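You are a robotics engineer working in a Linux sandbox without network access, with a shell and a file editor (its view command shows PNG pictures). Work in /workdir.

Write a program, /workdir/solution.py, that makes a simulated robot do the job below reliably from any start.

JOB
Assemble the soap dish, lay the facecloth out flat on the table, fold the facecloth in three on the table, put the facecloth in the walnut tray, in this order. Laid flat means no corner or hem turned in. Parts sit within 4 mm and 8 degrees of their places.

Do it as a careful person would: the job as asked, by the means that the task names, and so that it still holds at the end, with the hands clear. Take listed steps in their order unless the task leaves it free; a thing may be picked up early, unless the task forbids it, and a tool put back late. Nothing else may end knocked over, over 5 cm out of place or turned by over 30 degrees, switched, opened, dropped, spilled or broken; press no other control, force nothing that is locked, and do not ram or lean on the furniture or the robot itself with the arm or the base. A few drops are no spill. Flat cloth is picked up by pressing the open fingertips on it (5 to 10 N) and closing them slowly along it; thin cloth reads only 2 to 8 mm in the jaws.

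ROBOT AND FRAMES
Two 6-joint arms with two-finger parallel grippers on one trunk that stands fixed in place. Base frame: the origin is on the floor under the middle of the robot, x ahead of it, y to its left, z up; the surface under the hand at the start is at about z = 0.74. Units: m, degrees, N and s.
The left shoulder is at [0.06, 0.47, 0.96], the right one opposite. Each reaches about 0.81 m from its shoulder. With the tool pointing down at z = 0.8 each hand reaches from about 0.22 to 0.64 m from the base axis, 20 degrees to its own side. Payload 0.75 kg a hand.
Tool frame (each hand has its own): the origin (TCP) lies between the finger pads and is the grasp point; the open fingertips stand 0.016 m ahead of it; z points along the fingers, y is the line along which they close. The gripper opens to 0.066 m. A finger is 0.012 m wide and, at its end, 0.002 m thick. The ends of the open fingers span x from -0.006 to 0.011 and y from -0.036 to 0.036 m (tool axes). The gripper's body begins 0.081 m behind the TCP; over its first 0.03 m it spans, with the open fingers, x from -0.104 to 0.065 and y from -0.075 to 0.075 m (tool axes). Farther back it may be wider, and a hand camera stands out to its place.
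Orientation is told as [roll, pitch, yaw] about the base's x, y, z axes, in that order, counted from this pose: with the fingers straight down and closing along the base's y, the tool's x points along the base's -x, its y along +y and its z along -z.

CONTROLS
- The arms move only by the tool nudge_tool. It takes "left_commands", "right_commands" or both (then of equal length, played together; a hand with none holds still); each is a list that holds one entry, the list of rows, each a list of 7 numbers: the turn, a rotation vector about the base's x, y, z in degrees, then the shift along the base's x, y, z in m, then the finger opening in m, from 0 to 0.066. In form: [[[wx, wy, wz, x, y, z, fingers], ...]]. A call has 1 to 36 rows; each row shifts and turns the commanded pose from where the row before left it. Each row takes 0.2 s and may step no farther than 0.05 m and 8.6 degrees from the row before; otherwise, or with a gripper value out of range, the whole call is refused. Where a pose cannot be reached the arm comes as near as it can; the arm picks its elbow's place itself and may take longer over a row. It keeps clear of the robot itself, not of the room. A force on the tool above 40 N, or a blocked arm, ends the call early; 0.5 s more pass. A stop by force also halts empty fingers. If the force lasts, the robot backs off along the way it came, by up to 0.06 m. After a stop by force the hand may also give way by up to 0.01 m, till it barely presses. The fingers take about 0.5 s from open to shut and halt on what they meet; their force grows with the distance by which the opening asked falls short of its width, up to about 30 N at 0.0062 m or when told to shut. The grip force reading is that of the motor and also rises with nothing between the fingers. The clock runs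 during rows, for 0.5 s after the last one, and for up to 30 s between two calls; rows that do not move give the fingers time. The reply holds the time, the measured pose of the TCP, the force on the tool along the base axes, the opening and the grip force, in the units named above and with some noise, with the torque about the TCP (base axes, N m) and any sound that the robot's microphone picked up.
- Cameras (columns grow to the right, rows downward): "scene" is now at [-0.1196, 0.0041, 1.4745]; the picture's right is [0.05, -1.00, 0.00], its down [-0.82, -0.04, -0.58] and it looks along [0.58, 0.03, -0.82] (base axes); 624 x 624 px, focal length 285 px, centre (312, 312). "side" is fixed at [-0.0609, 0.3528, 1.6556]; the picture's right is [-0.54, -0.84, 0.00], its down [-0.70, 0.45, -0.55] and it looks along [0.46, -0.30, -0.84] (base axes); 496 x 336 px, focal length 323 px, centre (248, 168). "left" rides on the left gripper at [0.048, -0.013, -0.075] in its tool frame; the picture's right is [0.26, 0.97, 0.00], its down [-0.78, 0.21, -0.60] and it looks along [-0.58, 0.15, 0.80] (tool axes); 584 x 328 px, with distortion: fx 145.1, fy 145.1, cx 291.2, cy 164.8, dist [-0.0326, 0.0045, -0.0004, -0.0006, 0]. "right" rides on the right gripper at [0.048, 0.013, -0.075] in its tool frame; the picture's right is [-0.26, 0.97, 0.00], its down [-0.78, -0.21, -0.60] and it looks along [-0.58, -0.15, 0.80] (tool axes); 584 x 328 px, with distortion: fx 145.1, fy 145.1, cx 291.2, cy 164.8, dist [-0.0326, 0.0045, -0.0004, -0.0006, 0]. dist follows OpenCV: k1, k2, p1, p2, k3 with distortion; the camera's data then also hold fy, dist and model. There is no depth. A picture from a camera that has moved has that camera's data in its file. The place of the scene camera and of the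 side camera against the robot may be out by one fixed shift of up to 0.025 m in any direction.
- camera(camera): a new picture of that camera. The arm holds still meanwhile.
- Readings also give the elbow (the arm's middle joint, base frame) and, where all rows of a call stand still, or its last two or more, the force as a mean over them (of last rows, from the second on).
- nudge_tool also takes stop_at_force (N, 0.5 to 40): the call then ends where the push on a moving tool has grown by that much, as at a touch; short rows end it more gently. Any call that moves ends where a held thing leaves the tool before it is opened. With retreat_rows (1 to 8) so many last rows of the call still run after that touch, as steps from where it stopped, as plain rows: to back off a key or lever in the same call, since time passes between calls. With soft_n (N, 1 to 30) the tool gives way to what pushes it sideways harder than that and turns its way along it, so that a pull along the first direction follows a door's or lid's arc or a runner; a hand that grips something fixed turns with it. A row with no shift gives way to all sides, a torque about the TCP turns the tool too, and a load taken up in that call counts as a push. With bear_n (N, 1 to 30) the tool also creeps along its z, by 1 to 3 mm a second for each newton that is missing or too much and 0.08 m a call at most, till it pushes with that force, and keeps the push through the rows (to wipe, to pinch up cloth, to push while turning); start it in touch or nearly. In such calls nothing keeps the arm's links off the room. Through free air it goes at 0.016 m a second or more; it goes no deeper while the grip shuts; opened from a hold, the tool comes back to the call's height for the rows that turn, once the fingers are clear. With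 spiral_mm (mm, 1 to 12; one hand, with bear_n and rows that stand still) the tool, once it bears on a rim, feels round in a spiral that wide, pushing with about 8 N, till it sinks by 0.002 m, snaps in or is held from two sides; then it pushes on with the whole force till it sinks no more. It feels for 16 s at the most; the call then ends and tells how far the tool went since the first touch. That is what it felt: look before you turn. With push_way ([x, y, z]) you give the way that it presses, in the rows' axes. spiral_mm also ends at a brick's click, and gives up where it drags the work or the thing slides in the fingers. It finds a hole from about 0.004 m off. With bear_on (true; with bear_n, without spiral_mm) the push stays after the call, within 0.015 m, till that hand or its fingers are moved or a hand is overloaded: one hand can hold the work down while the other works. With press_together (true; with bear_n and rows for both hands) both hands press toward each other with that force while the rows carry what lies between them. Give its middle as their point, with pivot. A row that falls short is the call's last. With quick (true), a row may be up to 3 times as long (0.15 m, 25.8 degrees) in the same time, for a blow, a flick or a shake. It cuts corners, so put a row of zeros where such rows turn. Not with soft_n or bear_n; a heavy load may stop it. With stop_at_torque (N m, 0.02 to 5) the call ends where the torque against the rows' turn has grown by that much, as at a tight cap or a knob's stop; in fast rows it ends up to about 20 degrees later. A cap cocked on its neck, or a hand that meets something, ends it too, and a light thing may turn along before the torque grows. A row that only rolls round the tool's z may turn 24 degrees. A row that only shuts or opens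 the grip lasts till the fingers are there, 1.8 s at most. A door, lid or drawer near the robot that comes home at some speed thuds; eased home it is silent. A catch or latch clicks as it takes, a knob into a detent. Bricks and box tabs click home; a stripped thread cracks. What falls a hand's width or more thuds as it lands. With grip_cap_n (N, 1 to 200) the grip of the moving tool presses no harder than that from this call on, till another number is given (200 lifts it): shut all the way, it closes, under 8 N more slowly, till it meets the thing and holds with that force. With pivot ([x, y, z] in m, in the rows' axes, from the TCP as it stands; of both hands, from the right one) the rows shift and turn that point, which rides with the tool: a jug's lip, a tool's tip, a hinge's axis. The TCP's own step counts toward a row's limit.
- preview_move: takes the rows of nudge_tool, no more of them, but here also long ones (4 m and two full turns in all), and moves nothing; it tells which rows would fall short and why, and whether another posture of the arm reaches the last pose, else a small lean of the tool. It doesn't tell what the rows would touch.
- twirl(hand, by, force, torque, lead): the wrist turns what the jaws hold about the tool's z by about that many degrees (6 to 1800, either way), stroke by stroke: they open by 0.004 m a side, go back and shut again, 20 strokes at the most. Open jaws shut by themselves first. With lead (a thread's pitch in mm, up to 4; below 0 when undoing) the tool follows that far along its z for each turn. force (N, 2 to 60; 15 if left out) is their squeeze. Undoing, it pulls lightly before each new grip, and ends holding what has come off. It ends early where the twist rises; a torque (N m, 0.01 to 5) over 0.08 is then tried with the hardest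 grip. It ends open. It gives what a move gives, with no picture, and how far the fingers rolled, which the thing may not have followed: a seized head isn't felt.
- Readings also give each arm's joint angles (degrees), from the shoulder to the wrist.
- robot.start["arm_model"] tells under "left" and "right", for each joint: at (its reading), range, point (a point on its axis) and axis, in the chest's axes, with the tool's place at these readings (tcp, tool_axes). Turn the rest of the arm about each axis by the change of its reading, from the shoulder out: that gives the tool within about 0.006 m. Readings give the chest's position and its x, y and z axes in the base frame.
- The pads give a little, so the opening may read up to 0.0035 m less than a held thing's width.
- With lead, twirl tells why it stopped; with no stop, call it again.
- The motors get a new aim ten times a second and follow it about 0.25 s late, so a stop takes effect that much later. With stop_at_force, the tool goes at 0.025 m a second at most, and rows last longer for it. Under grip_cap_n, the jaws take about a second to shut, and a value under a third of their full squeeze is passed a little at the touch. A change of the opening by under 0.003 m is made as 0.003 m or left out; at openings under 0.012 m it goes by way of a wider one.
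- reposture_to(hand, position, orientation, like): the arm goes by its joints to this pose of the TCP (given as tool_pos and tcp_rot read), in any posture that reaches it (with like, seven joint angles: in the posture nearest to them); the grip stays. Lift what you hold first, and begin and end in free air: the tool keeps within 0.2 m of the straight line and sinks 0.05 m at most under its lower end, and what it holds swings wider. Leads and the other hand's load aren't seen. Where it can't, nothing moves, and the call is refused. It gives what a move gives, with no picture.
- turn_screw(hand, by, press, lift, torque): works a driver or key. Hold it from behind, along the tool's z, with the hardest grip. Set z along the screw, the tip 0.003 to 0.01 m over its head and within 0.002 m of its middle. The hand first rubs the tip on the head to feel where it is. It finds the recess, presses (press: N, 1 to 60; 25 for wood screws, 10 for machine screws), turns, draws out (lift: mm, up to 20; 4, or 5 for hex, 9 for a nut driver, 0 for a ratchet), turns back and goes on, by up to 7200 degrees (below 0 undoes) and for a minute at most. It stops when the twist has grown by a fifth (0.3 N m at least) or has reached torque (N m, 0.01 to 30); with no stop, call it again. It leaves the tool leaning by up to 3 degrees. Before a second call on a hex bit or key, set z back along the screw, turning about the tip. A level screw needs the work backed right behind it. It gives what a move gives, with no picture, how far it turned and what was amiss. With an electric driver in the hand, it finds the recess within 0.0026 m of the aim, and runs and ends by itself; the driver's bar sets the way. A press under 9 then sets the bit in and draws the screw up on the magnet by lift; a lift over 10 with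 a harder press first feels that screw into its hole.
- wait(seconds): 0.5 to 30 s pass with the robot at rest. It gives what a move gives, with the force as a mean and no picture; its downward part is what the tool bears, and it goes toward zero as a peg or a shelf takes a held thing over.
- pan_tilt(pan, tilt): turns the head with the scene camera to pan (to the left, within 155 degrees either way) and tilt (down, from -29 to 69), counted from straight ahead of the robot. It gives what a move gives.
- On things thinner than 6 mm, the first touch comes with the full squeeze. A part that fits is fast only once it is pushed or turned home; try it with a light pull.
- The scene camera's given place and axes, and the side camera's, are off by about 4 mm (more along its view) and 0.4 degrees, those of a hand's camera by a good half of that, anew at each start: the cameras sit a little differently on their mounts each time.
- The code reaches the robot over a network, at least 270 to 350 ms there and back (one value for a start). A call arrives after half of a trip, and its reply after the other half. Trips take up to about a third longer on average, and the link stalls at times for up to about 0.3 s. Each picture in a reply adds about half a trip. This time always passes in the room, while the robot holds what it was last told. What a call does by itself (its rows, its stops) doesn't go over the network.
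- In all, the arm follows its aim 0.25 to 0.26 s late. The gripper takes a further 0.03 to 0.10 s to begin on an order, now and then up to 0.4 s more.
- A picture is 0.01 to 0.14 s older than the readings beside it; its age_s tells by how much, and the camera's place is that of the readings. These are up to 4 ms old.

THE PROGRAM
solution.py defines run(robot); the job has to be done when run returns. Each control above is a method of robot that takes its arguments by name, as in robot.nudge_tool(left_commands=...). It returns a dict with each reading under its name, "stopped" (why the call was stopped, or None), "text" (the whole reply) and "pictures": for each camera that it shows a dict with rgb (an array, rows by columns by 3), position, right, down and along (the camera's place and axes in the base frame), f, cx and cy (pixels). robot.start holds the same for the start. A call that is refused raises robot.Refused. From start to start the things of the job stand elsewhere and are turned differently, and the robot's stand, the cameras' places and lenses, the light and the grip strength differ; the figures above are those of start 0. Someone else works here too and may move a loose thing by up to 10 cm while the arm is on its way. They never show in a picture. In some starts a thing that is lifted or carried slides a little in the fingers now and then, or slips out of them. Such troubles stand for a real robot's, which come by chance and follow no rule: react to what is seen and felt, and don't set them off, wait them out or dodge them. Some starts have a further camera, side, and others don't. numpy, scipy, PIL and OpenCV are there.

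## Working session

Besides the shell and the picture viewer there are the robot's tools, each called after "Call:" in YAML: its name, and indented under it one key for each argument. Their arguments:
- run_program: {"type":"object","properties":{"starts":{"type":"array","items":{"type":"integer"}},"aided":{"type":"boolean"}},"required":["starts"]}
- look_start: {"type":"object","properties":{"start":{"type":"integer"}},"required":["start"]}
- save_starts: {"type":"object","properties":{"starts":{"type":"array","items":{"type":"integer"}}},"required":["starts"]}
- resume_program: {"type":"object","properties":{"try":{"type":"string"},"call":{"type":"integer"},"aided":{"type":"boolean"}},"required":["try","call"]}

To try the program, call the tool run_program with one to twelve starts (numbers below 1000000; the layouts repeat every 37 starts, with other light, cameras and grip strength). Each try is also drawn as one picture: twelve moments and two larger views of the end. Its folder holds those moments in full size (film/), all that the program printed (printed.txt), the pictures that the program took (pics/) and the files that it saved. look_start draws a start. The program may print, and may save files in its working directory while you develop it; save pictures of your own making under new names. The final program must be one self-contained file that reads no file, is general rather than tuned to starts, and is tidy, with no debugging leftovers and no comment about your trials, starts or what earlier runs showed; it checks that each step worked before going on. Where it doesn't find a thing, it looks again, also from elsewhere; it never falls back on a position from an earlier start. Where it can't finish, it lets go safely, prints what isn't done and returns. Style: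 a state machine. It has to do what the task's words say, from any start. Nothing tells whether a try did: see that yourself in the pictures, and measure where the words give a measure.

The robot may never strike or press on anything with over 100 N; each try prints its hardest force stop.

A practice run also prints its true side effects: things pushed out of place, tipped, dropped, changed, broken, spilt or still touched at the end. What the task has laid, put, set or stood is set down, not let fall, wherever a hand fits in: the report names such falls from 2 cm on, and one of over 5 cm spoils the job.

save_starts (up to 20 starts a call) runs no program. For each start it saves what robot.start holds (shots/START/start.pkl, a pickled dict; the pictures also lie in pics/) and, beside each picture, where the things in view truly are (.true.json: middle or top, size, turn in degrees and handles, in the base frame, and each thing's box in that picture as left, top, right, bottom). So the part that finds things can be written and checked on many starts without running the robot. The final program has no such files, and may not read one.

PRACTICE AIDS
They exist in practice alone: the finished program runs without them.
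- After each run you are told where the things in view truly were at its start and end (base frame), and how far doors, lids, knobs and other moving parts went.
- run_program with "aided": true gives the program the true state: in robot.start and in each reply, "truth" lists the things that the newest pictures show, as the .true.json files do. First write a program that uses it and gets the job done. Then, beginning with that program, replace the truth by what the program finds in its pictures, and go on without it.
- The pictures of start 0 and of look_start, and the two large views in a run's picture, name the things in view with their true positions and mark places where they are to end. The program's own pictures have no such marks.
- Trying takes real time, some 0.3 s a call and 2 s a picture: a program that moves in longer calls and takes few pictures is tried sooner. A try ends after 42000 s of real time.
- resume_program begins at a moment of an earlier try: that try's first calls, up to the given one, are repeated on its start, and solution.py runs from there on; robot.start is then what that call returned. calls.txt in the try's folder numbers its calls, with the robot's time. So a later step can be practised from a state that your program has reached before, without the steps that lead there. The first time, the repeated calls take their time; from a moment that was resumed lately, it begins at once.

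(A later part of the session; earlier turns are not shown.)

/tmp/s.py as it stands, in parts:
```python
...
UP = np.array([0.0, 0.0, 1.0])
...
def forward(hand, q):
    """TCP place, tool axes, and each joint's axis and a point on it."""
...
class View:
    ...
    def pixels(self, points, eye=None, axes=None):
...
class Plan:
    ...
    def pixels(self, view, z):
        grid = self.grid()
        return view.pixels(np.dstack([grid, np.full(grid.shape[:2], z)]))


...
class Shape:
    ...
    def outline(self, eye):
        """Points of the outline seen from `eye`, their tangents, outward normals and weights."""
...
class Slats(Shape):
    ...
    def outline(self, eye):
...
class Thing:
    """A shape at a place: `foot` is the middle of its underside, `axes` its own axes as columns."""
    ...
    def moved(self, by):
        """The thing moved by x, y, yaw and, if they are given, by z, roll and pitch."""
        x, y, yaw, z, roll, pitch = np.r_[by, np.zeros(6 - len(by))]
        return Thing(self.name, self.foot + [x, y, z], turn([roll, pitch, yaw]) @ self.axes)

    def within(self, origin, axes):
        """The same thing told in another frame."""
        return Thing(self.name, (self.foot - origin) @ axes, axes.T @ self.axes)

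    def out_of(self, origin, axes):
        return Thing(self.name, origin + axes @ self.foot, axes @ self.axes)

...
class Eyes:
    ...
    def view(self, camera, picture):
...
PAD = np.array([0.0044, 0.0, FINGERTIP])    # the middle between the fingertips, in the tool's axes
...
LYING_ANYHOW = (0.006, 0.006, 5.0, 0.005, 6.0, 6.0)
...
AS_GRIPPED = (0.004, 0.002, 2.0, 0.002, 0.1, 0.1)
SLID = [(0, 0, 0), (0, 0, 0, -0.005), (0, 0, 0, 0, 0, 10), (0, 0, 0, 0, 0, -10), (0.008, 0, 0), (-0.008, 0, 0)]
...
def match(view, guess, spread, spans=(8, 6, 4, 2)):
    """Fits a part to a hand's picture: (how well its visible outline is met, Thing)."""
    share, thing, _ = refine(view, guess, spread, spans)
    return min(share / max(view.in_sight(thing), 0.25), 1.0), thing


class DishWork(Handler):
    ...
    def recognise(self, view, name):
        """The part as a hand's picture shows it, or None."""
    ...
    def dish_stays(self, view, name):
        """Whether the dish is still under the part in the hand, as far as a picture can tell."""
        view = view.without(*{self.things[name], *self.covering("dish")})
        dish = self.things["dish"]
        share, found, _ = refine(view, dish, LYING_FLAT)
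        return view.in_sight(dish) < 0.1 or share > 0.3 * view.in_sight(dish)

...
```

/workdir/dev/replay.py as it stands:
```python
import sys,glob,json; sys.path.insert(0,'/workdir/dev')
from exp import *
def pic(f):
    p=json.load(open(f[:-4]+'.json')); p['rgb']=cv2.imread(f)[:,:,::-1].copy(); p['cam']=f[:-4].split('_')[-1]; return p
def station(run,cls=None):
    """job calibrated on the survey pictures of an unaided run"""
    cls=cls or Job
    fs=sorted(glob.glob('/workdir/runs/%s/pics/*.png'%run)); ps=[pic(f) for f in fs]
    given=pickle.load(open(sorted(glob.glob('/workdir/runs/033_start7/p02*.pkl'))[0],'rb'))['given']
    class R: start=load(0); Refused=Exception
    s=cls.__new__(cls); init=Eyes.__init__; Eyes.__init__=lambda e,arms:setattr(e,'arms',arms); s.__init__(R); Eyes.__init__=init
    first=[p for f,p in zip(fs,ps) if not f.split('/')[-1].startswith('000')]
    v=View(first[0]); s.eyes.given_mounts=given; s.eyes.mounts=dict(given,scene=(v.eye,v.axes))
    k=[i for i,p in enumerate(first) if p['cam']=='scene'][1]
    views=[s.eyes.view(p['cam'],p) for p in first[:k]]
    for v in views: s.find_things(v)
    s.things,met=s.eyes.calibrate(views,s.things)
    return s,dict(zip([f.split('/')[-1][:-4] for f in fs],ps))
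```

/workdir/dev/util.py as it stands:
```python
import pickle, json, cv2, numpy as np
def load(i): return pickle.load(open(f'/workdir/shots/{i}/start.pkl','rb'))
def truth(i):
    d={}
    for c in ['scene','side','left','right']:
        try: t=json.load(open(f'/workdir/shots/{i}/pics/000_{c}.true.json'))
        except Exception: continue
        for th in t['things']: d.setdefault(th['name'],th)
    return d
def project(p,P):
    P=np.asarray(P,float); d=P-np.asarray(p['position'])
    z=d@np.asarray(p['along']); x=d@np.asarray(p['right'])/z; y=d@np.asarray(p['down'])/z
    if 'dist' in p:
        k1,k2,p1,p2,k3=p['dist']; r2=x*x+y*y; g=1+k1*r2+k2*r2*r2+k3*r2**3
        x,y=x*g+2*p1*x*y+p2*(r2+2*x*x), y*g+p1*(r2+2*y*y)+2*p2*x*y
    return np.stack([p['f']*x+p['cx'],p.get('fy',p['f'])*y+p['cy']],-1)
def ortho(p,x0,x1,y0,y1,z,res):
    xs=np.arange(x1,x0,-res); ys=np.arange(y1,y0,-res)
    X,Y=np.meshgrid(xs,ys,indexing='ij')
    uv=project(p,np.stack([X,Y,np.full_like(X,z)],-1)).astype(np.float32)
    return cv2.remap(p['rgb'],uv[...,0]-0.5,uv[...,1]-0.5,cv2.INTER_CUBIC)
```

```bash
cd /workdir && cat dev/f_handle.py dev/g_spread.py; cat dev/exp.py dev/x_full.py
```

```text
from e_base import *  # JOIN

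# ---------------------------------------------------------------- taking hold

PAD = np.array([0.0044, 0.0, FINGERTIP])    # the middle between the fingertips, in the tool's axes
DECK_FRONT, DECK_TOP = 0.195, 0.83
RIM = 0.008
PINCH_OUTSIDE = 0.007                       # how far beside the cloth the outer finger is set down
CORNERS = np.array([[-1, 1], [1, 1], [1, -1], [-1, -1]]) / 2      # near left, far left, far right, near right
SIGN = {"left": 1, "right": -1}


def hand_points(opening):
    """Points that the fingertips sweep as they shut, and on the outside of the fingers and the gripper's body."""
    rings = [((-0.002, 0.011), y, FINGERTIP) for y in np.linspace(0, opening / 2 + 0.003, 5)]
    rings += [((-0.005, 0.011), opening / 2 + 0.009, 0.006), ((-0.008, 0.012), opening / 2 + 0.016, -0.004),
              ((-0.011, 0.013), opening / 2 + 0.02, -0.011), ((-0.015, 0.015), opening / 2 + 0.028, -0.025),
              ((0.04, 0.065), 0.03, -0.07), ((-0.04, 0.04), 0.075, -0.081), ((-0.104, 0.065), 0.04, -0.081)]
    return np.array([(x, sign * y, z) for xs, y, z in rings for x in xs for sign in (1, -1)])


def yaw_of(tool):
    """The yaw that the tool would have if it were set upright by the shortest way."""
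    return heading(-(turn(lean_of(tool) * unit(np.cross(tool[:, 2], -UP))) @ tool)[:, 0])


def pinch_opening(tip):
    return 0.054 if tip.thickness else 0.04


def tips_at(hand, place, yaw):
    tool = reaching(hand, place + FINGERTIP * UP, yaw)
    return place - tool @ PAD, tool


class Handler(Station):
    """Knows where a hand fits, and pinches, carries and lets go of cloth."""
    unseen = np.zeros(2)        # the last tip that a hand's camera didn't show
    misses = 0                  # pinches in a row that took nothing

    def room(self, places):
        """How far places on the table are from the nearest tray."""
        return np.minimum(*(self.things[name].distance(places) for name in TRAYS))

    def leaflet_room(self, places):
        if not len(self.leaflet):
            return np.full(np.shape(places)[:-1], 1.0)
        return spatial.cKDTree(self.leaflet).query(np.asarray(places)[..., :2])[0]

    def fits(self, position, tool, opening, but=(), margin=0.004):
        """Whether a hand in this pose is clear of the deck, the leaflet, the trays and what is on the grey one."""
        points = position + hand_points(opening) @ tool.T
        height = points[:, 2] - TABLE
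        blocked = (points[:, 0] < DECK_FRONT) & (points[:, 2] < DECK_TOP)
        blocked |= self.leaflet_room(points) < 0.02 - 0.1 * height
        for name in self.things.keys() - but:
            thing = self.things[name]
            distance = thing.distance(points)
            over = distance < 0.003 if name != "walnut tray" else np.abs(distance + RIM / 2) < RIM / 2 + 0.003
            blocked |= over & (points[:, 2] < thing.top[2] + margin)
        return not blocked.any()

    def floor(self, place):
        return TRAY_FLOOR if self.things["walnut tray"].distance(place) < 0 else TABLE

    def pinch_pose(self, hand, tip):
        """The best pose for pinching up a tip, one finger on the cloth and one beside it: (cost, pose or None)."""
        opening = pinch_opening(tip)
        spot = tip.place + (opening / 2 - PINCH_OUTSIDE) * way(tip.inward)
        spot = at(spot, self.floor(spot) + 0.003 + tip.thickness / 2)
        slant = turn(np.degrees(np.arcsin(tip.thickness / opening)) * at(way(tip.inward - 90), 0))
        outward = heading(spot - SHOULDER[hand])
        skews = (0,) if tip.thickness else (0, 15, -15, 30, -30, 45, -45)
        for cost, skew, lean in sorted(((k / 30) ** 2 + (n / 30) ** 2, k, n) for k in skews for n in range(0, 49, 4)):
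            yaw = wrap(tip.inward - 90 + skew, 180)
            tool = slant @ pointing(yaw, lean, outward + wrap(yaw - outward, 180))
            position = spot - tool @ PAD
            if reachable(hand, position, tool) and self.fits(position, tool, opening):
                return cost, (position, tool)
        return np.inf, None

    def choose_place(self, width=SHORT):
        """The corners of a free place on the table for the flat cloth, where the hands reach them best."""
        own = CORNERS * [LONG + SHORT - width, width]
        rim = np.vstack([np.linspace(own[i - 1], own[i], 15, endpoint=False) for i in (1, 2, 3, 0)])
        centres = Plan((0.44, -0.06), 0.16, 0.005).grid().reshape(-1, 1, 2)
        shoulders = np.array([SHOULDER[h][:2] for h in ("left", "left", "right", "right")])
        best = (np.inf, None)
        for yaw in range(-21, 40, 3):
            places = centres + rim @ rot_z(yaw)[:2, :2].T
            corners = places[:, ::15]
            room = np.minimum(self.room(places), self.things["walnut tray"].distance(places) - 0.015).min(1)
            reach = np.linalg.norm(corners - shoulders, axis=2).max(1)
            cost = reach + 4 * np.maximum(reach - 0.66, 0) - 2 * np.minimum(room, 0.04) - 6 * np.minimum(room, 0.02)
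            cost += 10 * np.maximum(0.26 - corners[..., 0].min(1), 0) + 3 * np.maximum(corners[..., 0].max(1) - 0.63, 0)
            cost += 3 * np.maximum(0.11 - self.leaflet_room(corners[:, 1:3]).min(1), 0)
            if cost.min() < best[0]:
                best = (cost.min(), corners[cost.argmin()])
        return best[1]

    def tips(self, hand):
        position, tool = self.arms.pose(hand)
        return position + tool @ PAD

    def holds(self, hand):
        return self.arms.width(hand) > 0.0012

    def seen_from_hand(self, hand, tip):
        """Where the hand's camera shows a tip of the cloth, or None if it has gone."""
        outline = find_cloth(self.eyes.look(hand), self.floor(tip.place) + 0.003 + tip.thickness)
        if outline is None:
            return None
        alike = [t.place for t in outline.tips() if not tip.thickness]
        for places, within in ((alike, 0.025), (outline.points if tip.doubt() > 2 else [], 0.015 + tip.thickness)):
            seen = min(places, key=lambda place: np.linalg.norm(place - tip.place), default=None)
            if seen is not None and np.linalg.norm(seen - tip.place) < within:
                return seen
        return None

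    def pinch(self, tips):
        """Pinches up a tip of the cloth with each of these hands, if it is still there; whether all hold it."""
        self.misses += 1
        poses = {h: self.pinch_pose(h, tip)[1] for h, tip in tips.items()}
        opening = max(map(pinch_opening, tips.values()))
        if None in poses.values():
            return False
        if not self.travel({h: (p + 0.07 * UP, tool) for h, (p, tool) in poses.items()}, jaw=opening):
            return False
        for hand, tip in tips.items():
            seen = self.seen_from_hand(hand, tip)
            print("      seen", hand, None if seen is None else (seen - tip.place).round(3))  # DEV
            if seen is not None:
                poses[hand] = (poses[hand][0] + at(seen - tip.place, 0), poses[hand][1])
            elif np.linalg.norm(tip.place - self.unseen) > 0.01:
                self.unseen = tip.place
                return False
            if not self.fits(*poses[hand], opening):
                print("      no room", hand)  # DEV
                poses[hand] = self.pinch_pose(hand, tip.moved_to(tip.place if seen is None else seen))[1]
                if poses[hand] is None:
                    return False
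        self.arms.go({h: (p + 0.03 * UP, tool) for h, (p, tool) in poses.items()}, step=0.02)
        self.arms.go({h: (p + 0.006 * UP, tool) for h, (p, tool) in poses.items()}, step=0.012)
        print("      off", *[(self.arms.position(h) - poses[h][0]).round(3) for h in poses], [round(lean_of(t)) for _, t in poses.values()])  # DEV
        return self.press_and_close(tips, opening)

    def press_and_close(self, hands, opening):
        self.arms.jaws(hands, opening, 5, bear_n=7)
        closing = [[0.0] * 6 + [w] for w in np.r_[np.arange(opening - 0.005, 0.013, -0.005), 0.0, 0.0]]
        if not self.arms.send(dict.fromkeys(hands, closing), bear_n=7):
            self.arms.jaws(hands, 0.0, 2)
        print("      held", [self.arms.width(h) for h in hands])  # DEV
        if not all(map(self.holds, hands)):
            return False
        self.misses = 0
        return True

    def carry(self, paths, **options):
        """paths: for each hand a list of (place of the fingertips, yaw). Whether all hands still hold the cloth.

        After a stop, hands that still hold it go on to the paths' ends."""
        paths = {h: [tips_at(h, *stop) for stop in path] for h, path in paths.items()}
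        for _ in range(3):
            if self.arms.follow(paths, **options) or not any(map(self.holds, paths)):
                break
            print("      cut short:", self.arms.reply["stopped"], [l for l in self.arms.reply["text"].split("\n") if "reach" in l])  # DEV
            paths = {h: path[-1:] for h, path in paths.items()}
        print("      carried", self.arms.reply["stopped"], [self.arms.width(h) for h in paths], *[(self.arms.position(h) - paths[h][-1][0]).round(3) for h in paths])  # DEV
        return all(map(self.holds, paths))

    def let_go(self, hands, opening=0.03):
        self.arms.jaws(hands, opening, 2)
        self.arms.go({h: (self.arms.position(h) + max(TABLE + 0.1 - self.tips(h)[2], 0.0) * UP, self.arms.tool(h))
                      for h in hands}, step=0.015)
from f_handle import *  # JOIN

# ---------------------------------------------------------------- working the cloth

LOW = TABLE + 0.012
DRAG_HEIGHT = TABLE + 0.025
CLOTH_REACH = 0.68
DISH_BERTH = 0.12               # how far a dragged corner keeps from the dish, so that the cloth clears the soap
STRIP_THICKNESS, HANG = 0.012, SHORT - 0.025
LAYING = [(-0.131, -0.007, 0.29), (-0.131, -0.007, 0.243), (-0.049, -0.003, 0.198), (0.009, 0.0, 0.148),
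          (0.057, 0.002, 0.096), (0.089, 0.003, 0.048), (0.104, 0.004, 0.02)]   # from the middle of the tray's floor
BRUSH = 0.07                    # how far the hanging hem is drawn over the table, so that it trails
INSET = 0.013                   # how far inside the cloth's side the fingers hold a corner
FLOP = 0.042                    # how far ahead of the fingers a carried corner comes to lie


class ClothWork(Handler):
    """Drags, spreads, folds and stows the cloth."""
    thin_grips = 0
    slipped = False             # whether the folded cloth left the fingers before it was laid down

    def look_at_cloth(self, z=CLOTH_TOP):
        """The cloth's outline, from the hands' cameras if the scene camera doesn't show it, or None."""
        self.travel(ASIDE)
        scene = self.eyes.look("scene")
        self.leaflet = find_leaflet(scene)
        for name in TRAYS:
            self.track(scene, name)
        outline = find_cloth(scene, z)
        for hand in HANDS:
            if outline is None:
                self.travel({hand: viewpoint(hand, at((MIDDLE, 0.25 * SIGN[hand]), TABLE), 0.3, 0, 15)})
                outline = find_cloth(self.eyes.look(hand), z)
                self.travel(ASIDE)
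        return outline

    def best_pair(self, outline, avoid):
        """The two tips that most likely are neighbouring corners which the hands can take: (cost, tips by hand)."""
        tips = [t for t in outline.tips() if t.doubt() < 6]
        costs = {(h, t): self.pinch_pose(h, t)[0] for h in HANDS for t in tips}
        best = (np.inf, None)
        for left in tips:
            for right in tips:
                line = left.place - right.place
                span = np.linalg.norm(line)
                if 0.17 < span < LONG + 0.02 and abs(wrap(heading(line) - 90)) < 110:
                    cost = left.doubt() + right.doubt() + 0.5 * (costs["left", left] + costs["right", right])
                    cost += max(SHORT - 0.02 - span, 0) / 0.02 + abs(wrap(heading(line) - 90)) / 90
                    cost += (span > SHORT + 0.015) * (6.0 if outline.area > 0.88 * LONG * SHORT else 2.0)
                    cost += abs(abs(wrap(left.inward - right.inward)) - 90) / 30
                    cost += 3.0 * all(np.linalg.norm(t.place - avoid, axis=1).min() < 0.08 for t in (left, right))
                    if cost < best[0]:
                        best = (cost, {"left": left, "right": right})
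        return best

    def best_drag(self, outline, place):
        """The tip, the hand and the path by which the cloth is best drawn open toward a corner of its place."""
        best = (np.inf, None)
        for tip in outline.tips():
            for hand in HANDS:
                cost = min(tip.doubt(), 6) + 0.5 * self.pinch_pose(hand, tip)[0]
                for corner in between(place, place.mean(0), 0.15):
                    path = [tip.place, corner]
                    via = between(place[1], place[2], 0.3) + 0.08 * unit(place[0] - place[1])
                    passes_tray = self.things["grey tray"].distance(np.linspace(*path, 20)).min() < 0.12
                    if passes_tray and tip.place[1] > via[1] > corner[1]:
                        path.insert(1, via)
                    places = np.vstack([np.linspace(a, b, 12)[1:] for a, b in zip(path, path[1:])])
                    within = np.linalg.norm(places - SHOULDER[hand][:2], axis=1) < CLOTH_REACH
                    places = places[:np.argmin(np.r_[within, False])]
                    run = np.linalg.norm(places[-1] - tip.place) if len(places) else 0.0
                    if run > 0.05:
                        total = cost + (wrap(heading(places[0] - tip.place) - tip.inward - 180) / 45) ** 2 - 6 * run
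                        total += 100 * np.maximum(DISH_BERTH - self.things["dish"].distance(places), 0).mean()
                        if total < best[0]:
                            best = (total, (hand, tip, places))
        return best[1]

    def drag(self, hand, tip, places):
        start, yaw = self.tips(hand), yaw_of(self.arms.tool(hand))
        spin = np.clip(wrap(heading(places[-1] - places[max(len(places) - 4, 0)]) - tip.inward - 180), -45, 45)
        stops = [(at(start, self.height_over(start)), yaw)]
        stops += [(at(p, self.height_over(p)), yaw + spin * k / len(places)) for k, p in enumerate(places) if k % 2]
        self.carry({hand: stops + [(at(places[-1], LOW), yaw + spin)]})

    def hang_out(self, hand):
        """Lifts what the hand holds till the cloth hangs, and lays it down slantwise across its place."""
        place, start, yaw = self.choose_place(), self.tips(hand), yaw_of(self.arms.tool(hand))
        first, last = between(place[[1, 3] if hand == "left" else [2, 0]], place.mean(0), 0.2)
        stops = [(start, 0.3), (first, 0.4), (between(first, last, 0.2), 0.3), (last, 0.04), (last, LOW - TABLE)]
        self.carry({hand: [(at(xy, TABLE + z), yaw * (k == 0)) for k, (xy, z) in enumerate(stops)]})

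    def grab(self, outline):
        """Takes a heap as near its middle as the fingers fit; the hand that holds it, or None."""
        grid = Plan(outline.points.mean(0), 0.15, 0.01).grid().reshape(-1, 2)
        depths = [cv2.pointPolygonTest(np.float32(outline.points), tuple(spot), True) for spot in grid]
        for spot in grid[np.argsort(depths)[:-60:-1]]:
            hand = "left" if spot[1] > 0 else "right"
            for yaw in (0, 45, -45, 90):
                position, tool = tips_at(hand, at(spot, self.floor(spot) + 0.003), yaw)
                if lean_of(tool) < 40 and self.fits(position, tool, 0.05):
                    self.travel({hand: (position + 0.12 * UP, tool)}, jaw=0.05)
                    self.arms.go({hand: (position + 0.02 * UP, tool)}, step=0.012, free=False, stop_at_force=15)
                    return hand if self.press_and_close([hand], 0.05) else None
        return None

    def loosen(self, outline, hang):
        """Opens the cloth further with one hand, by dragging it or by letting it hang."""
        drag = self.best_drag(outline, self.choose_place()) if self.misses < 2 else None
        print("   drag", drag and (drag[0], drag[1].place, drag[2][-1]), hang)  # DEV
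        if drag is None:
            self.misses = 0
            hand = self.grab(find_cloth(outline.view, TABLE + 0.025) or outline)
            if hand:
                self.hang_out(hand)
        else:
            hand, tip, places = drag
            held = self.pinch({hand: tip})
            if held and hang:
                self.hang_out(hand)
            elif held:
                self.drag(hand, tip, places)
        self.let_go(HANDS)

    def height_over(self, place):
        """How high the fingertips pass over a place when they drag the cloth."""
        if self.things["grey tray"].distance(place) < 0.04:
            return TABLE + 0.08
        return DRAG_HEIGHT + 0.025 * (self.things["walnut tray"].distance(place) < 0.03)

    def spread(self, tips):
        """Lifts the cloth by two corners, lets it hang and lays it down toward the robot. Returns where they lie."""
        line = tips["left"].place - tips["right"].place
        width = LONG if np.linalg.norm(line) > SHORT + 0.015 else SHORT
        place = self.choose_place(width)
        if self.pinch(tips):
            along, across = unit(place[1] - place[0]), heading(place[0] - place[3])
            near = between(place[0], place[3], 0.5)
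            if way(tips["left"].inward) @ way(heading(line) - 90) < 0:
                near = near + 0.025 * along
            middle = between(tips["left"].place, tips["right"].place, 0.5)
            yaws = {h: yaw_of(self.arms.tool(h)) for h in HANDS}
            hang = LONG + SHORT - width - 0.02

            def stops(centre, z, share=1.0):
                spin = share * wrap(across - heading(line))
                half = between(np.linalg.norm(line) - 0.03, width - 0.03, share) / 2 * way(heading(line) + spin)
                return {h: (at(centre + SIGN[h] * half, z), np.clip(yaws[h] + spin, -75, 75)) for h in HANDS}

            brush = np.clip(self.leaflet_room(place[1:3]).min() - 0.03, 0.02, BRUSH)
            top = near + (hang + brush) * along
            rise = [stops(middle, TABLE + 0.06, 0.0)]
            rise += [stops(between(middle, top, k), TABLE + between(0.06, hang + 0.04, k), k)
                     for k in (0.33, 0.67, 1.0)]
            fall = [stops(top, TABLE + hang + 0.015), stops(near + (hang - 0.01) * along, TABLE + hang - 0.02),
                    stops(near + 0.06 * along, TABLE + 0.045), stops(near + 0.025 * along, LOW)]
            for leg in (rise, fall):
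                if any(map(self.holds, HANDS)):
                    self.carry({h: [stop[h] for stop in leg] for h in HANDS})
        self.let_go(HANDS)
        return place[[0, 3]]

    def fold(self, taken, opposite, share, floor):
        """Carries a left and a right corner a share of the way to the opposite ones and lays them on a floor."""
        if self.pinch(dict(zip(HANDS, taken))):
            goals = [between(start.place, end.place, share) for start, end in zip(taken, opposite)]
            paths = {}
            for hand, tip, goal, other in zip(HANDS, taken, goals, goals[::-1]):
                start, yaw = self.tips(hand)[:2], yaw_of(self.arms.tool(hand))
                end = goal + INSET * unit(other - goal) - FLOP * unit(goal - tip.place)
                paths[hand] = [(at(between(start, end, part), floor + z), yaw)
                               for part, z in ((0.1, 0.035), (0.5, 0.08), (0.8, 0.04), (1.0, 0.012))]
            self.carry({h: path[:-1] for h, path in paths.items()}, step=0.02)
            self.carry({h: path[-1:] for h, path in paths.items()}, step=0.012)
        self.let_go(HANDS)

    def stow(self, ends):
        """Takes the folded cloth by one end, lets it hang and lays it along the walnut tray, the same side up.

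        If the tray leaves the fingers no room, it draws the cloth away from it instead. False if it can do neither."""
        tips = [Tip(head, 180, heading(tail - head), thickness=STRIP_THICKNESS) for head, tail in (ends, ends[::-1])]
        tips.sort(key=lambda tip: abs(wrap(tip.inward - 135)))
        near_tray = self.things["walnut tray"].distance(between(*ends, 0.5)) < 0.05
        for head in tips if near_tray else tips[:1]:
            if self.pinch_pose("right", head)[1] is not None:
                if self.pinch({"right": head}) and self.has_all_layers():
                    self.slipped = not self.lift_and_lay(head)
                self.let_go(["right"])
                return True
        if near_tray or self.pinch_pose("left", tips[1])[1] is None:
            return False
        if self.pinch({"left": tips[1]}):
            start, yaw = self.tips("left")[:2], yaw_of(self.arms.tool("left"))
            away = [(at(start - run * way(tips[1].inward), LOW + 0.005), yaw) for run in (0.005, 0.04)]
            self.carry({"left": away}, step=0.01)
        self.let_go(["left"])
        return True

    def has_all_layers(self):
        """Whether the right hand's grip is as thick as the folded cloth; after each thin one it asks for less."""
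        enough = self.arms.width("right") > 0.008 - 0.0012 * self.thin_grips
        self.thin_grips += not enough
        return enough

    def lift_and_lay(self, head):
        start, yaw = self.tips("right"), yaw_of(self.arms.tool("right"))
        above = start[:2] + 0.75 * HANG * way(head.inward)
        rise = [(at(xy, TABLE + z), yaw) for xy, z in ((start, 0.05), (above, 0.9 * HANG), (above, HANG + 0.06))]
        return self.carry({"right": rise}, step=0.02) and self.lay_in_tray(yaw - head.inward)

    def lay_in_tray(self, skew):
        """skew: the yaw of the hand less the heading in which the strip lay from it."""
        for _ in range(3):
            tray, yaw = self.things["walnut tray"], yaw_of(self.arms.tool("right"))
            over, *down = [(at(tray.foot, TRAY_FLOOR) + rot_z(tray.yaw) @ stop, wrap(tray.yaw + 180 + skew))
                           for stop in LAYING]
            halfway = (between(self.tips("right"), over[0], 0.5), between(yaw, over[1], 0.5))
            if not self.carry({"right": [halfway, over]}, step=0.02, twist=5.0):
                return False
            if not self.track(self.eyes.look("scene"), "walnut tray"):
                break
        return self.carry({"right": down}, step=0.015)
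import sys,os,time; sys.path.insert(0,'/workdir/dev')
from i_job import *
from dbg import *
from util import load
def start_no(): return int(os.getcwd().split('start')[-1].split('_')[0])
def begin(robot,cls=Station,fresh=False):
    """station with calibration, from the cache where there is one"""
    d=Dbg(robot); n=start_no(); f='/workdir/cal/%d.pkl'%n
    if os.path.exists(f) and not fresh:
        c=pickle.load(open(f,'rb'))
        real=d.start
        d.start=dict(real); d.start['pictures']=c['pictures']
        s=cls(d); s.arms.offsets=c['offsets']; s.arms.friction=c['friction']; s.eyes.mounts=c['mounts']; s.eyes.given_mounts=c['given']; s.things=c['things']
    else:
        s=cls(d); print('survey',Station.survey(s) or Station.survey(s),list(s.things))
        pickle.dump(dict(pictures={k:robot.start['pictures'][k] for k in MOUNT_SPREAD},offsets=s.arms.offsets,friction=s.arms.friction,mounts=s.eyes.mounts,given=s.eyes.given_mounts,things=s.things),open(f,'wb'))
    d.extra=lambda:dict(mounts=s.eyes.mounts,given=s.eyes.given_mounts,offsets=s.arms.offsets,things=dict(s.things))
    return d,s
def view_of(p):
    """calibrated view from a saved picture"""
    class A: offsets=p['offsets']
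    e=Eyes.__new__(Eyes); e.arms=A; e.mounts=p['mounts']; e.given_mounts=p['given']
    return e.view(p['cam'],p)
import contextlib, traceback
SUMMARY=[]
def note(*a):
    print(*a); SUMMARY.append(' '.join(map(str,a)))
def quiet(f):
    def run(robot):
        with open('log.txt','w') as fh, contextlib.redirect_stdout(fh):
            try: f(robot)
            except Exception: note(traceback.format_exc()[-900:])
        print(*SUMMARY,sep='\n')
    return run

NAMES=dict(dish='china soap dish',rack='bamboo soap rack',soap='pink rose soap')
class DevJob(Job):
    def run(self,state='explore'):
        d=self.arms.robot
        while state!='finished':
            self.visits[state]+=1
            if self.visits[state]>self.MOST_VISITS[state]: raise GiveUp(state)
            d.tag=state; self.info=''; print('==',state,'pic',d.n,'call',d.calls,'t',self.arms.reply['t'])
            n=d.n; self.acts=''; nxt=getattr(self,state)()
            note('%s p%d c%d %s%s'%(state,n,d.calls,self.info,self.acts)); state=nxt
    def look_at_cloth(self,z=CLOTH_TOP):
        o=super().look_at_cloth(z); d=self.arms.robot; c=d.truth.get('facecloth',{})
        if o is not None:
            r=o.rectangle(0); _,l,w=o.strip()
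            self.info='open %s a%.2f '%(c.get('lies_open'),o.area/.0896)+(str((sides(r)*1000).round().astype(int))+' d%.1f'%max(t.doubt() for t in r) if r and o.area>.04 else 'box %.3f %.3f fill %.2f'%(l,w,o.area/l/w))
            if d.tag=='check': self.info+=' in %.3f'%self.things['walnut tray'].distance(o.points).max()
            print('  ',self.info,c.get('own_corners'))
        return o
    def spread(self,p): self.acts+=' spread'; return super().spread(p)
    def drag(self,h,*a): self.acts+=' drag '+h; return super().drag(h,*a)
    def hang_out(self,h): self.acts+=' hang '+h; return super().hang_out(h)
    def grab(self,o): self.acts+=' grab'; return super().grab(o)
    def put(self,n): self.acts+=' put '+n; return super().put(n)
    def take_off_soap(self): self.acts+=' soap off'; return super().take_off_soap()
    def pinch(self,t):
        ok=super().pinch(t)
        if not ok: self.acts+=' NOPINCH'
        return ok
    def carry(self,p,**k):
        ok=super().carry(p,**k)
        if not ok: self.acts+=' LOST'
        return ok
    def track(self,v,n):
        ok=super().track(v,n)
        if ok: self.acts+=' MOVED '+n
        return ok
def resume(robot,run,cls=None):
    """job with the knowledge that an earlier run had at its last picture before this moment"""
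    import glob
    cls=cls or DevJob
    d=Dbg(robot); s=cls.__new__(cls)
    ps=[pickle.load(open(f,'rb')) for f in sorted(glob.glob('/workdir/runs/%s_start%d/p*.pkl'%(run,start_no())))]
    ps=[p for p in ps if p['reading']['t']<=robot.start['t']+1e-3] or ps[:1]; p=ps[-1]
    init=Eyes.__init__; Eyes.__init__=lambda e,arms:setattr(e,'arms',arms)
    s.__init__(d); Eyes.__init__=init
    s.eyes.mounts=p['mounts']; s.eyes.given_mounts=p['given']; s.arms.offsets=p['offsets']; s.arms.friction=p['friction']; s.things=p['things']
    d.truth=dict(p['truth'])
    d.extra=lambda:dict(mounts=s.eyes.mounts,given=s.eyes.given_mounts,offsets=s.arms.offsets,things=dict(s.things),friction=s.arms.friction)
    return d,s
import sys; sys.path.insert(0,'/workdir/dev')
from exp import *
@quiet
def run(robot):
    d=Dbg(robot); s=DevJob(d)
    d.extra=lambda:dict(mounts=s.eyes.mounts,given=s.eyes.given_mounts,offsets=s.arms.offsets,things=dict(s.things),friction=s.arms.friction)
    s.run()
```

Call:
save_starts:
  starts: [409,420]

```text
shots/409: start.pkl, pics/000_scene.true.json, pics/000_right.true.json, pics/000_left.true.json, pics/000_side.true.json
shots/420: start.pkl, pics/000_scene.true.json, pics/000_right.true.json, pics/000_left.true.json, pics/000_side.true.json
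```

```bash
cd /workdir && head -80 runs/065_start409/calls.txt | cut -c1-200; ls runs/065_start409/pics | head -60 | tr '\n' ' '
```

```text
1 5.4 s nudge_tool
2 5.8 s camera
3 16.9 s nudge_tool
4 17.2 s camera
5 17.8 s camera
6 21.2 s nudge_tool
7 21.5 s camera
8 22.0 s camera
9 25.9 s nudge_tool
10 26.2 s camera
11 33.0 s nudge_tool
12 33.3 s camera
13 40.0 s nudge_tool
14 40.3 s camera
15 50.4 s nudge_tool
16 51.7 s wait
17 52.0 s camera
18 53.8 s nudge_tool
19 55.2 s wait
20 55.5 s camera
21 57.1 s nudge_tool
22 58.5 s wait
23 58.8 s camera
24 61.0 s nudge_tool
25 62.4 s wait
26 64.3 s nudge_tool
27 65.7 s nudge_tool
28 67.1 s wait
29 67.4 s camera
30 70.1 s nudge_tool
31 71.4 s wait
32 71.8 s camera
33 73.5 s nudge_tool
34 74.8 s wait
35 75.2 s camera
36 76.8 s nudge_tool
37 78.2 s wait
38 78.5 s camera
39 80.2 s nudge_tool
40 81.5 s wait
41 81.9 s camera
42 85.3 s nudge_tool
43 86.7 s wait
44 87.0 s camera
45 88.9 s nudge_tool
46 90.2 s wait
47 90.6 s camera
48 93.0 s nudge_tool
49 94.4 s wait
50 94.7 s camera
51 96.4 s nudge_tool
52 97.7 s wait
53 98.1 s camera
54 99.7 s nudge_tool
55 101.1 s wait
56 101.4 s camera
57 104.8 s nudge_tool
58 106.2 s wait
59 106.5 s camera
60 108.4 s nudge_tool
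61 109.7 s wait
62 110.0 s camera
63 112.3 s nudge_tool
64 113.6 s wait
65 114.0 s camera
66 115.7 s nudge_tool
67 117.0 s wait
68 117.3 s camera
69 119.0 s nudge_tool
70 120.3 s wait
71 120.7 s camera
72 124.2 s nudge_tool
73 125.5 s wait
74 125.8 s camera
75 127.7 s nudge_tool
76 129.1 s nudge_tool
77 130.2 s nudge_tool
78 131.5 s wait
79 131.8 s camera
80 134.2 s nudge_tool
000_left.json 000_left.png 000_right.json 000_right.png 000_scene.json 000_scene.png 000_side.json 000_side.png 003_scene.json 003_scene.png 006_left.json 006_left.png 007_right.json 007_right.png 009_left.json 009_left.png 010_right.json 010_right.png 013_left.json 013_left.png 016_right.json 016_right.png 019_scene.json 019_scene.png 023_left.json 023_left.png 026_left.json 026_left.png 030_left.json 030_left.png 038_left.json 038_left.png 041_left.json 041_left.png 045_left.json 045_left.png 048_left.json 048_left.png 052_left.json 052_left.png 056_left.json 056_left.png 059_left.json 059_left.png 063_left.json 063_left.png 067_left.json 067_left.png 070_left.json 070_left.png 074_left.json 074_left.png 077_left.json 077_left.png 081_left.json 081_left.png 084_left.json 084_left.png 088_left.json 088_left.png 
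```

```bash
cd /workdir && python3 -c "
import json
for t in json.load(open('shots/409/pics/000_scene.true.json')) if isinstance(json.load(open('shots/409/pics/000_scene.true.json')),list) else json.load(open('shots/409/pics/000_scene.true.json')).items(): print(t)
" | cut -c1-400
cat > dev/t_409.py <<'E'
from replay import *
s,P=station('065_start409')
print('offsets',s.arms.offsets, s.eyes.shares)
for n,t in s.things.items(): print(n,(t.foot*1000).round(1),round(t.yaw,1))
def draw(view,things,img=None):
    img=cv2.resize(np.uint8(view.rgb[:,:,::-1]),None,fx=2,fy=2,interpolation=cv2.INTER_CUBIC) if img is None else img
    for t,c in things:
        pts=t.shape.outline((view.eye-t.foot)@t.axes)[0]
        for p in view.pixels(t.foot+pts@t.axes.T): cv2.circle(img,tuple(np.int32((p+0.5)*2)),1,c,-1)
    return img
ims=[]
v=s.eyes.view('left',P['023_left'])
for n in ('dish',):
    t=s.recognise(v,n); s.things[n]=t
ims.append(draw(v,[(s.things['dish'],(0,0,255)),(s.things['rack'],(255,0,0))]))
for k in ('026_left','030_left'):
    v=s.eyes.view('left',P[k]); t=s.recognise(v,'rack'); s.things['rack']=t
    ims.append(draw(v,[(s.things['dish'],(0,0,255)),(s.things['rack'],(255,0,0))]))
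v=s.eyes.view('left',P['038_left']); ims.append(draw(v,[(s.things['dish'],(0,0,255))]))
cv2.imwrite('/workdir/view/s.png',np.vstack([np.hstack([i[:,184:984] for i in ims[:2]]),np.hstack([i[:,184:984] for i in ims[2:]])]))
E
cd dev && python3 t_409.py
```

```text
('time_s', 0.0)
('things', [{'name': 'china soap dish', 'centre': [0.286, 0.238, 0.755], 'size': [0.118, 0.07, 0.018], 'yaw': 2.0, 'tilt': 0, 'foot_top_z': [0.746, 0.764], 'box': [228, 329, 260, 367]}, {'name': 'bamboo soap rack', 'centre': [0.3, 0.353, 0.756], 'size': [0.105, 0.058, 0.021], 'yaw': -173.0, 'tilt': 0, 'foot_top_z': [0.746, 0.767], 'box': [192, 324, 220, 356]}, {'name': 'pink rose soap', 'centre': 
offsets {'left': array([ 1.191, -0.281,  0.225, -2.933,  1.189,  0.437]), 'right': array([-0.098,  0.145, -0.28 ,  1.019,  0.4  ,  2.749])} [(0, 'soap', 0.87), (0, 'dish', 1.0), (0, 'rack', 0.93), (0, 'grey', 0.82), (0, 'waln', 0.93), (1, 'soap', 0.67), (1, 'dish', 1.0), (1, 'rack', 1.0), (1, 'grey', 0.93), (2, 'waln', 0.41), (3, 'soap', 0.6), (3, 'dish', 0.84), (3, 'rack', 0.99), (3, 'grey', 0.56), (4, 'waln', 0.7), (5, 'waln', 0.66), (6, 'soap', 0.85), (6, 'dish', 0.99), (6, 'rack', 0.99), (6, 'grey', 0.8)]
soap [275.9 426.4 746. ] 2.3
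dish [281.4 236.7 746. ] 2.1
rack [295.1 352.4 746. ] 7.4
grey tray [278.  324.6 740. ] 1.9
walnut tray [ 384.4 -330.5  740. ] -7.3
      dish [281.3 236.5 745.7] yaw 2.1 tilt 0.0 quality 1.00
      rack [295.6 352.7 746.1] yaw 7.4 tilt 0.1 quality 1.00
      rack [295.9 352.7 746. ] yaw 7.5 tilt 0.1 quality 0.95
```

View /workdir/view/s.png

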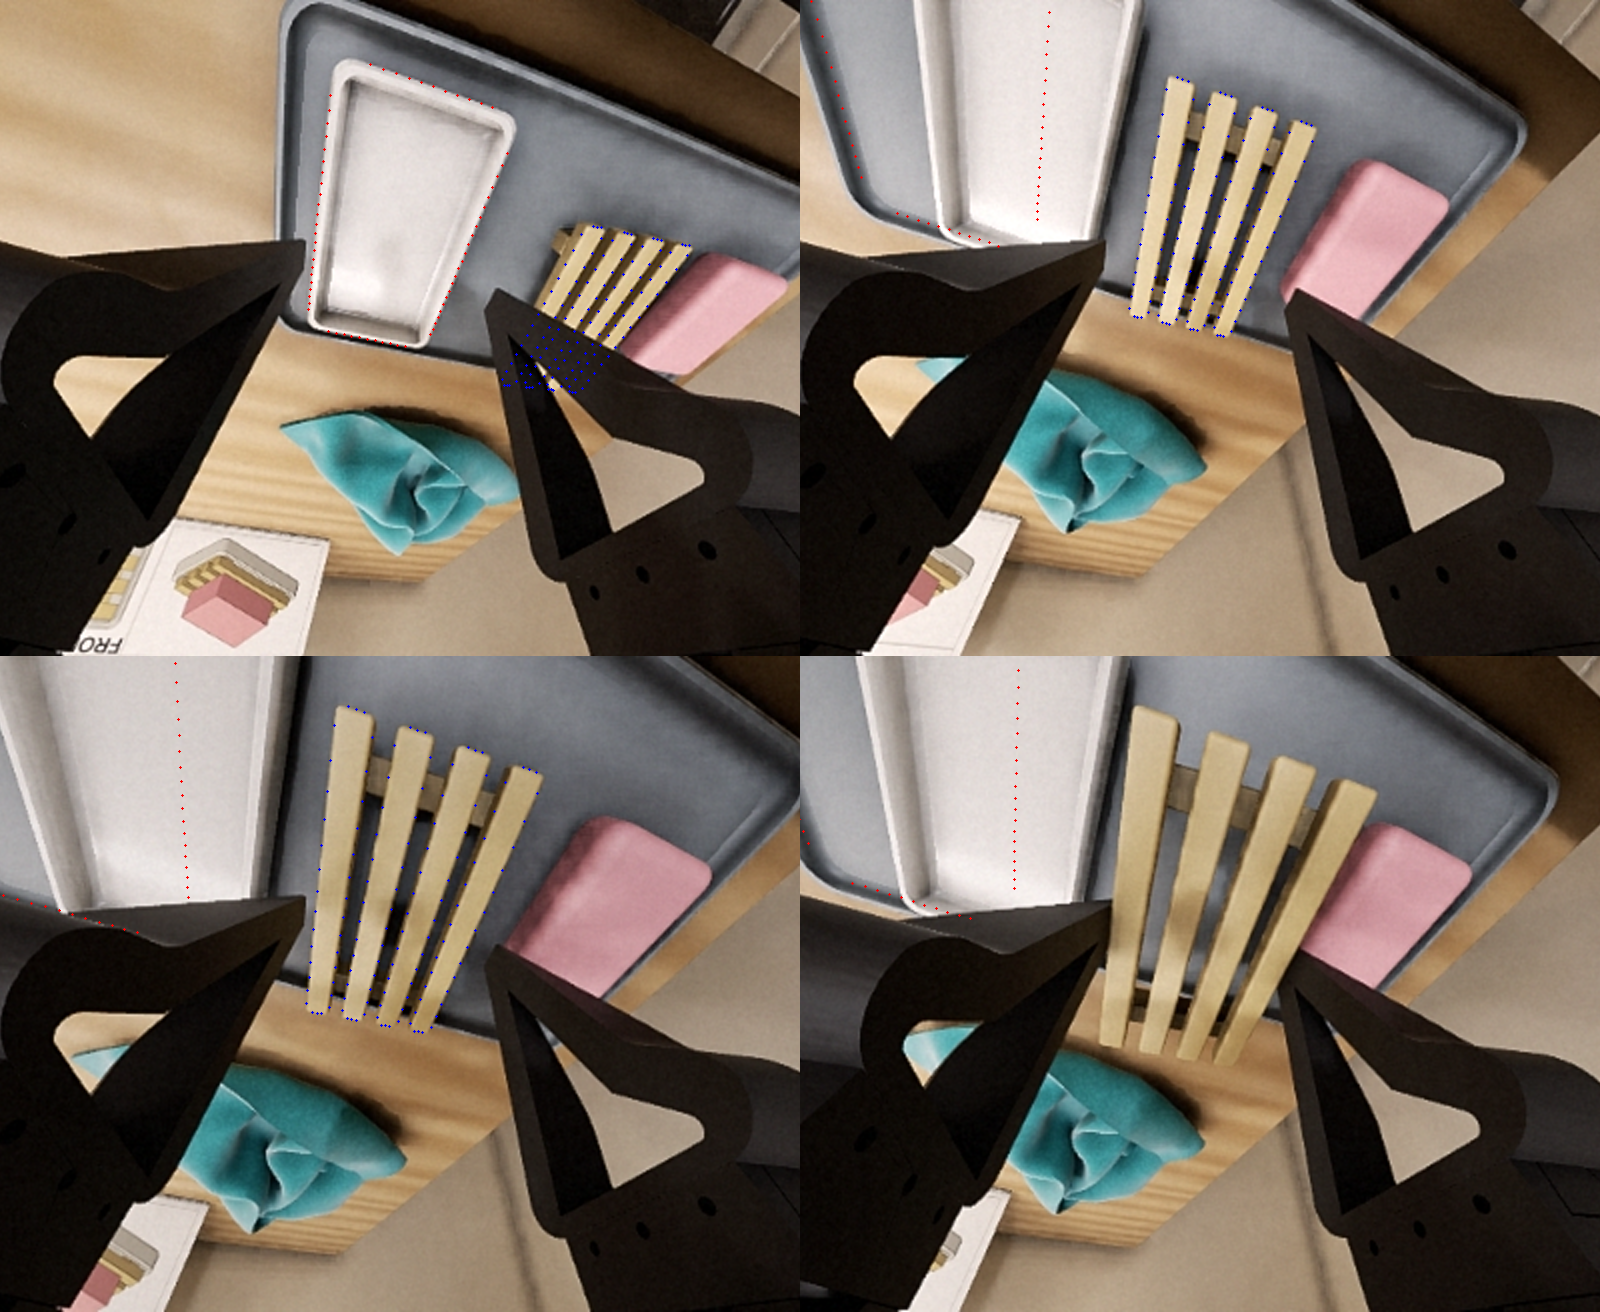

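```bash
cd /workdir/dev && cat > t_409.py <<'E'
from replay import *
s,P=station('065_start409')
def draw(view,things,img=None):
    img=cv2.resize(np.uint8(view.rgb[:,:,::-1]),None,fx=1.5,fy=1.5,interpolation=cv2.INTER_CUBIC) if img is None else img
    for t,c in things:
        pts=t.shape.outline((view.eye-t.foot)@t.axes)[0]
        for p in view.pixels(t.foot+pts@t.axes.T): cv2.circle(img,tuple(np.int32((p+0.5)*1.5)),1,c,-1)
    return img
v=s.eyes.view('left',P['023_left']); s.things['dish']=s.recognise(v,'dish')
for k in ('026_left','030_left'):
    v=s.eyes.view('left',P[k]); s.things['rack']=s.recognise(v,'rack')
    print(k,'stays',s.dish_stays(v,'rack'))
def pose(v): return forward('left',v.joints+s.arms.offsets['left'])[:2]
v=s.eyes.view('left',P['038_left']); p,t=pose(v)
held=Thing('rack',p+t@PAD+(0.009-0.0203)*UP,s.things['rack'].axes).within(p,t)
ims=[]
for k in [k for k in P if k.endswith('left') and 38<=int(k[:3])<=70]:
    v=s.eyes.view('left',P[k]); part=held.out_of(*pose(v))
    slid = [match(v, part.moved(by), LYING_ANYHOW) for by in SLID]
    q, part = max([match(v, part, AS_GRIPPED)] + [(q - 0.08, t) for q, t in slid], key=lambda f: f[0])
    held=part.within(*pose(v)); s.things['rack']=part
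    print(k,(part.foot*1000).round(1),round(q,2),'stays',s.dish_stays(v,'rack'))
    ims.append(draw(v,[(s.things['dish'],(0,0,255)),(part,(255,0,0))])[:,138:738])
ims=ims[:9]
cv2.imwrite('/workdir/view/s.png',np.vstack([np.hstack(ims[i:i+3]) for i in (0,3,6)]))
E
python3 t_409.py
```

```text
      dish [281.3 236.5 745.7] yaw 2.1 tilt 0.0 quality 1.00
      rack [295.6 352.7 746.1] yaw 7.4 tilt 0.1 quality 1.00
      dish again [ 0.3 -0.4  0. ] 0.28 of 0.60
026_left stays True
      rack [295.9 352.7 746. ] yaw 7.5 tilt 0.1 quality 0.95
      dish again [-0.3  2.5 -0.1] 0.16 of 0.33
030_left stays True
      dish again [-0.   1.6 -0. ] 0.30 of 0.50
038_left [295.9 352.2 780.4] 0.86 stays True
      dish again [-4.6 -0.2  0. ] 0.15 of 0.34
041_left [281.7 243.4 777.5] 0.78 stays True
      dish again [-4.5 -0.2  0. ] 0.16 of 0.34
045_left [282.6 238.3 773.4] 0.82 stays True
      dish again [-4.1 -0.2  0. ] 0.13 of 0.34
048_left [281.3 239.1 765.7] 0.84 stays True
      dish again [-4.3 -0.2  0. ] 0.14 of 0.16
052_left [282.2 233.1 764.9] 0.84 stays True
      dish again [-3.8 -0.2  0. ] 0.13 of 0.16
056_left [283.9 231.3 763.5] 0.77 stays True
      dish again [-4.1 -0.1  0. ] 0.13 of 0.16
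059_left [287.2 236.1 789.9] 0.83 stays True
      dish again [-4.6 -0.2  0. ] 0.14 of 0.31
063_left [279.6 240.7 773.6] 0.76 stays True
      dish again [-4.2 -0.2  0. ] 0.13 of 0.32
067_left [282.3 240.  767.2] 0.83 stays True
      dish again [-4.3 -0.1  0. ] 0.15 of 0.16
070_left [282.3 232.9 765.6] 0.9 stays True
```

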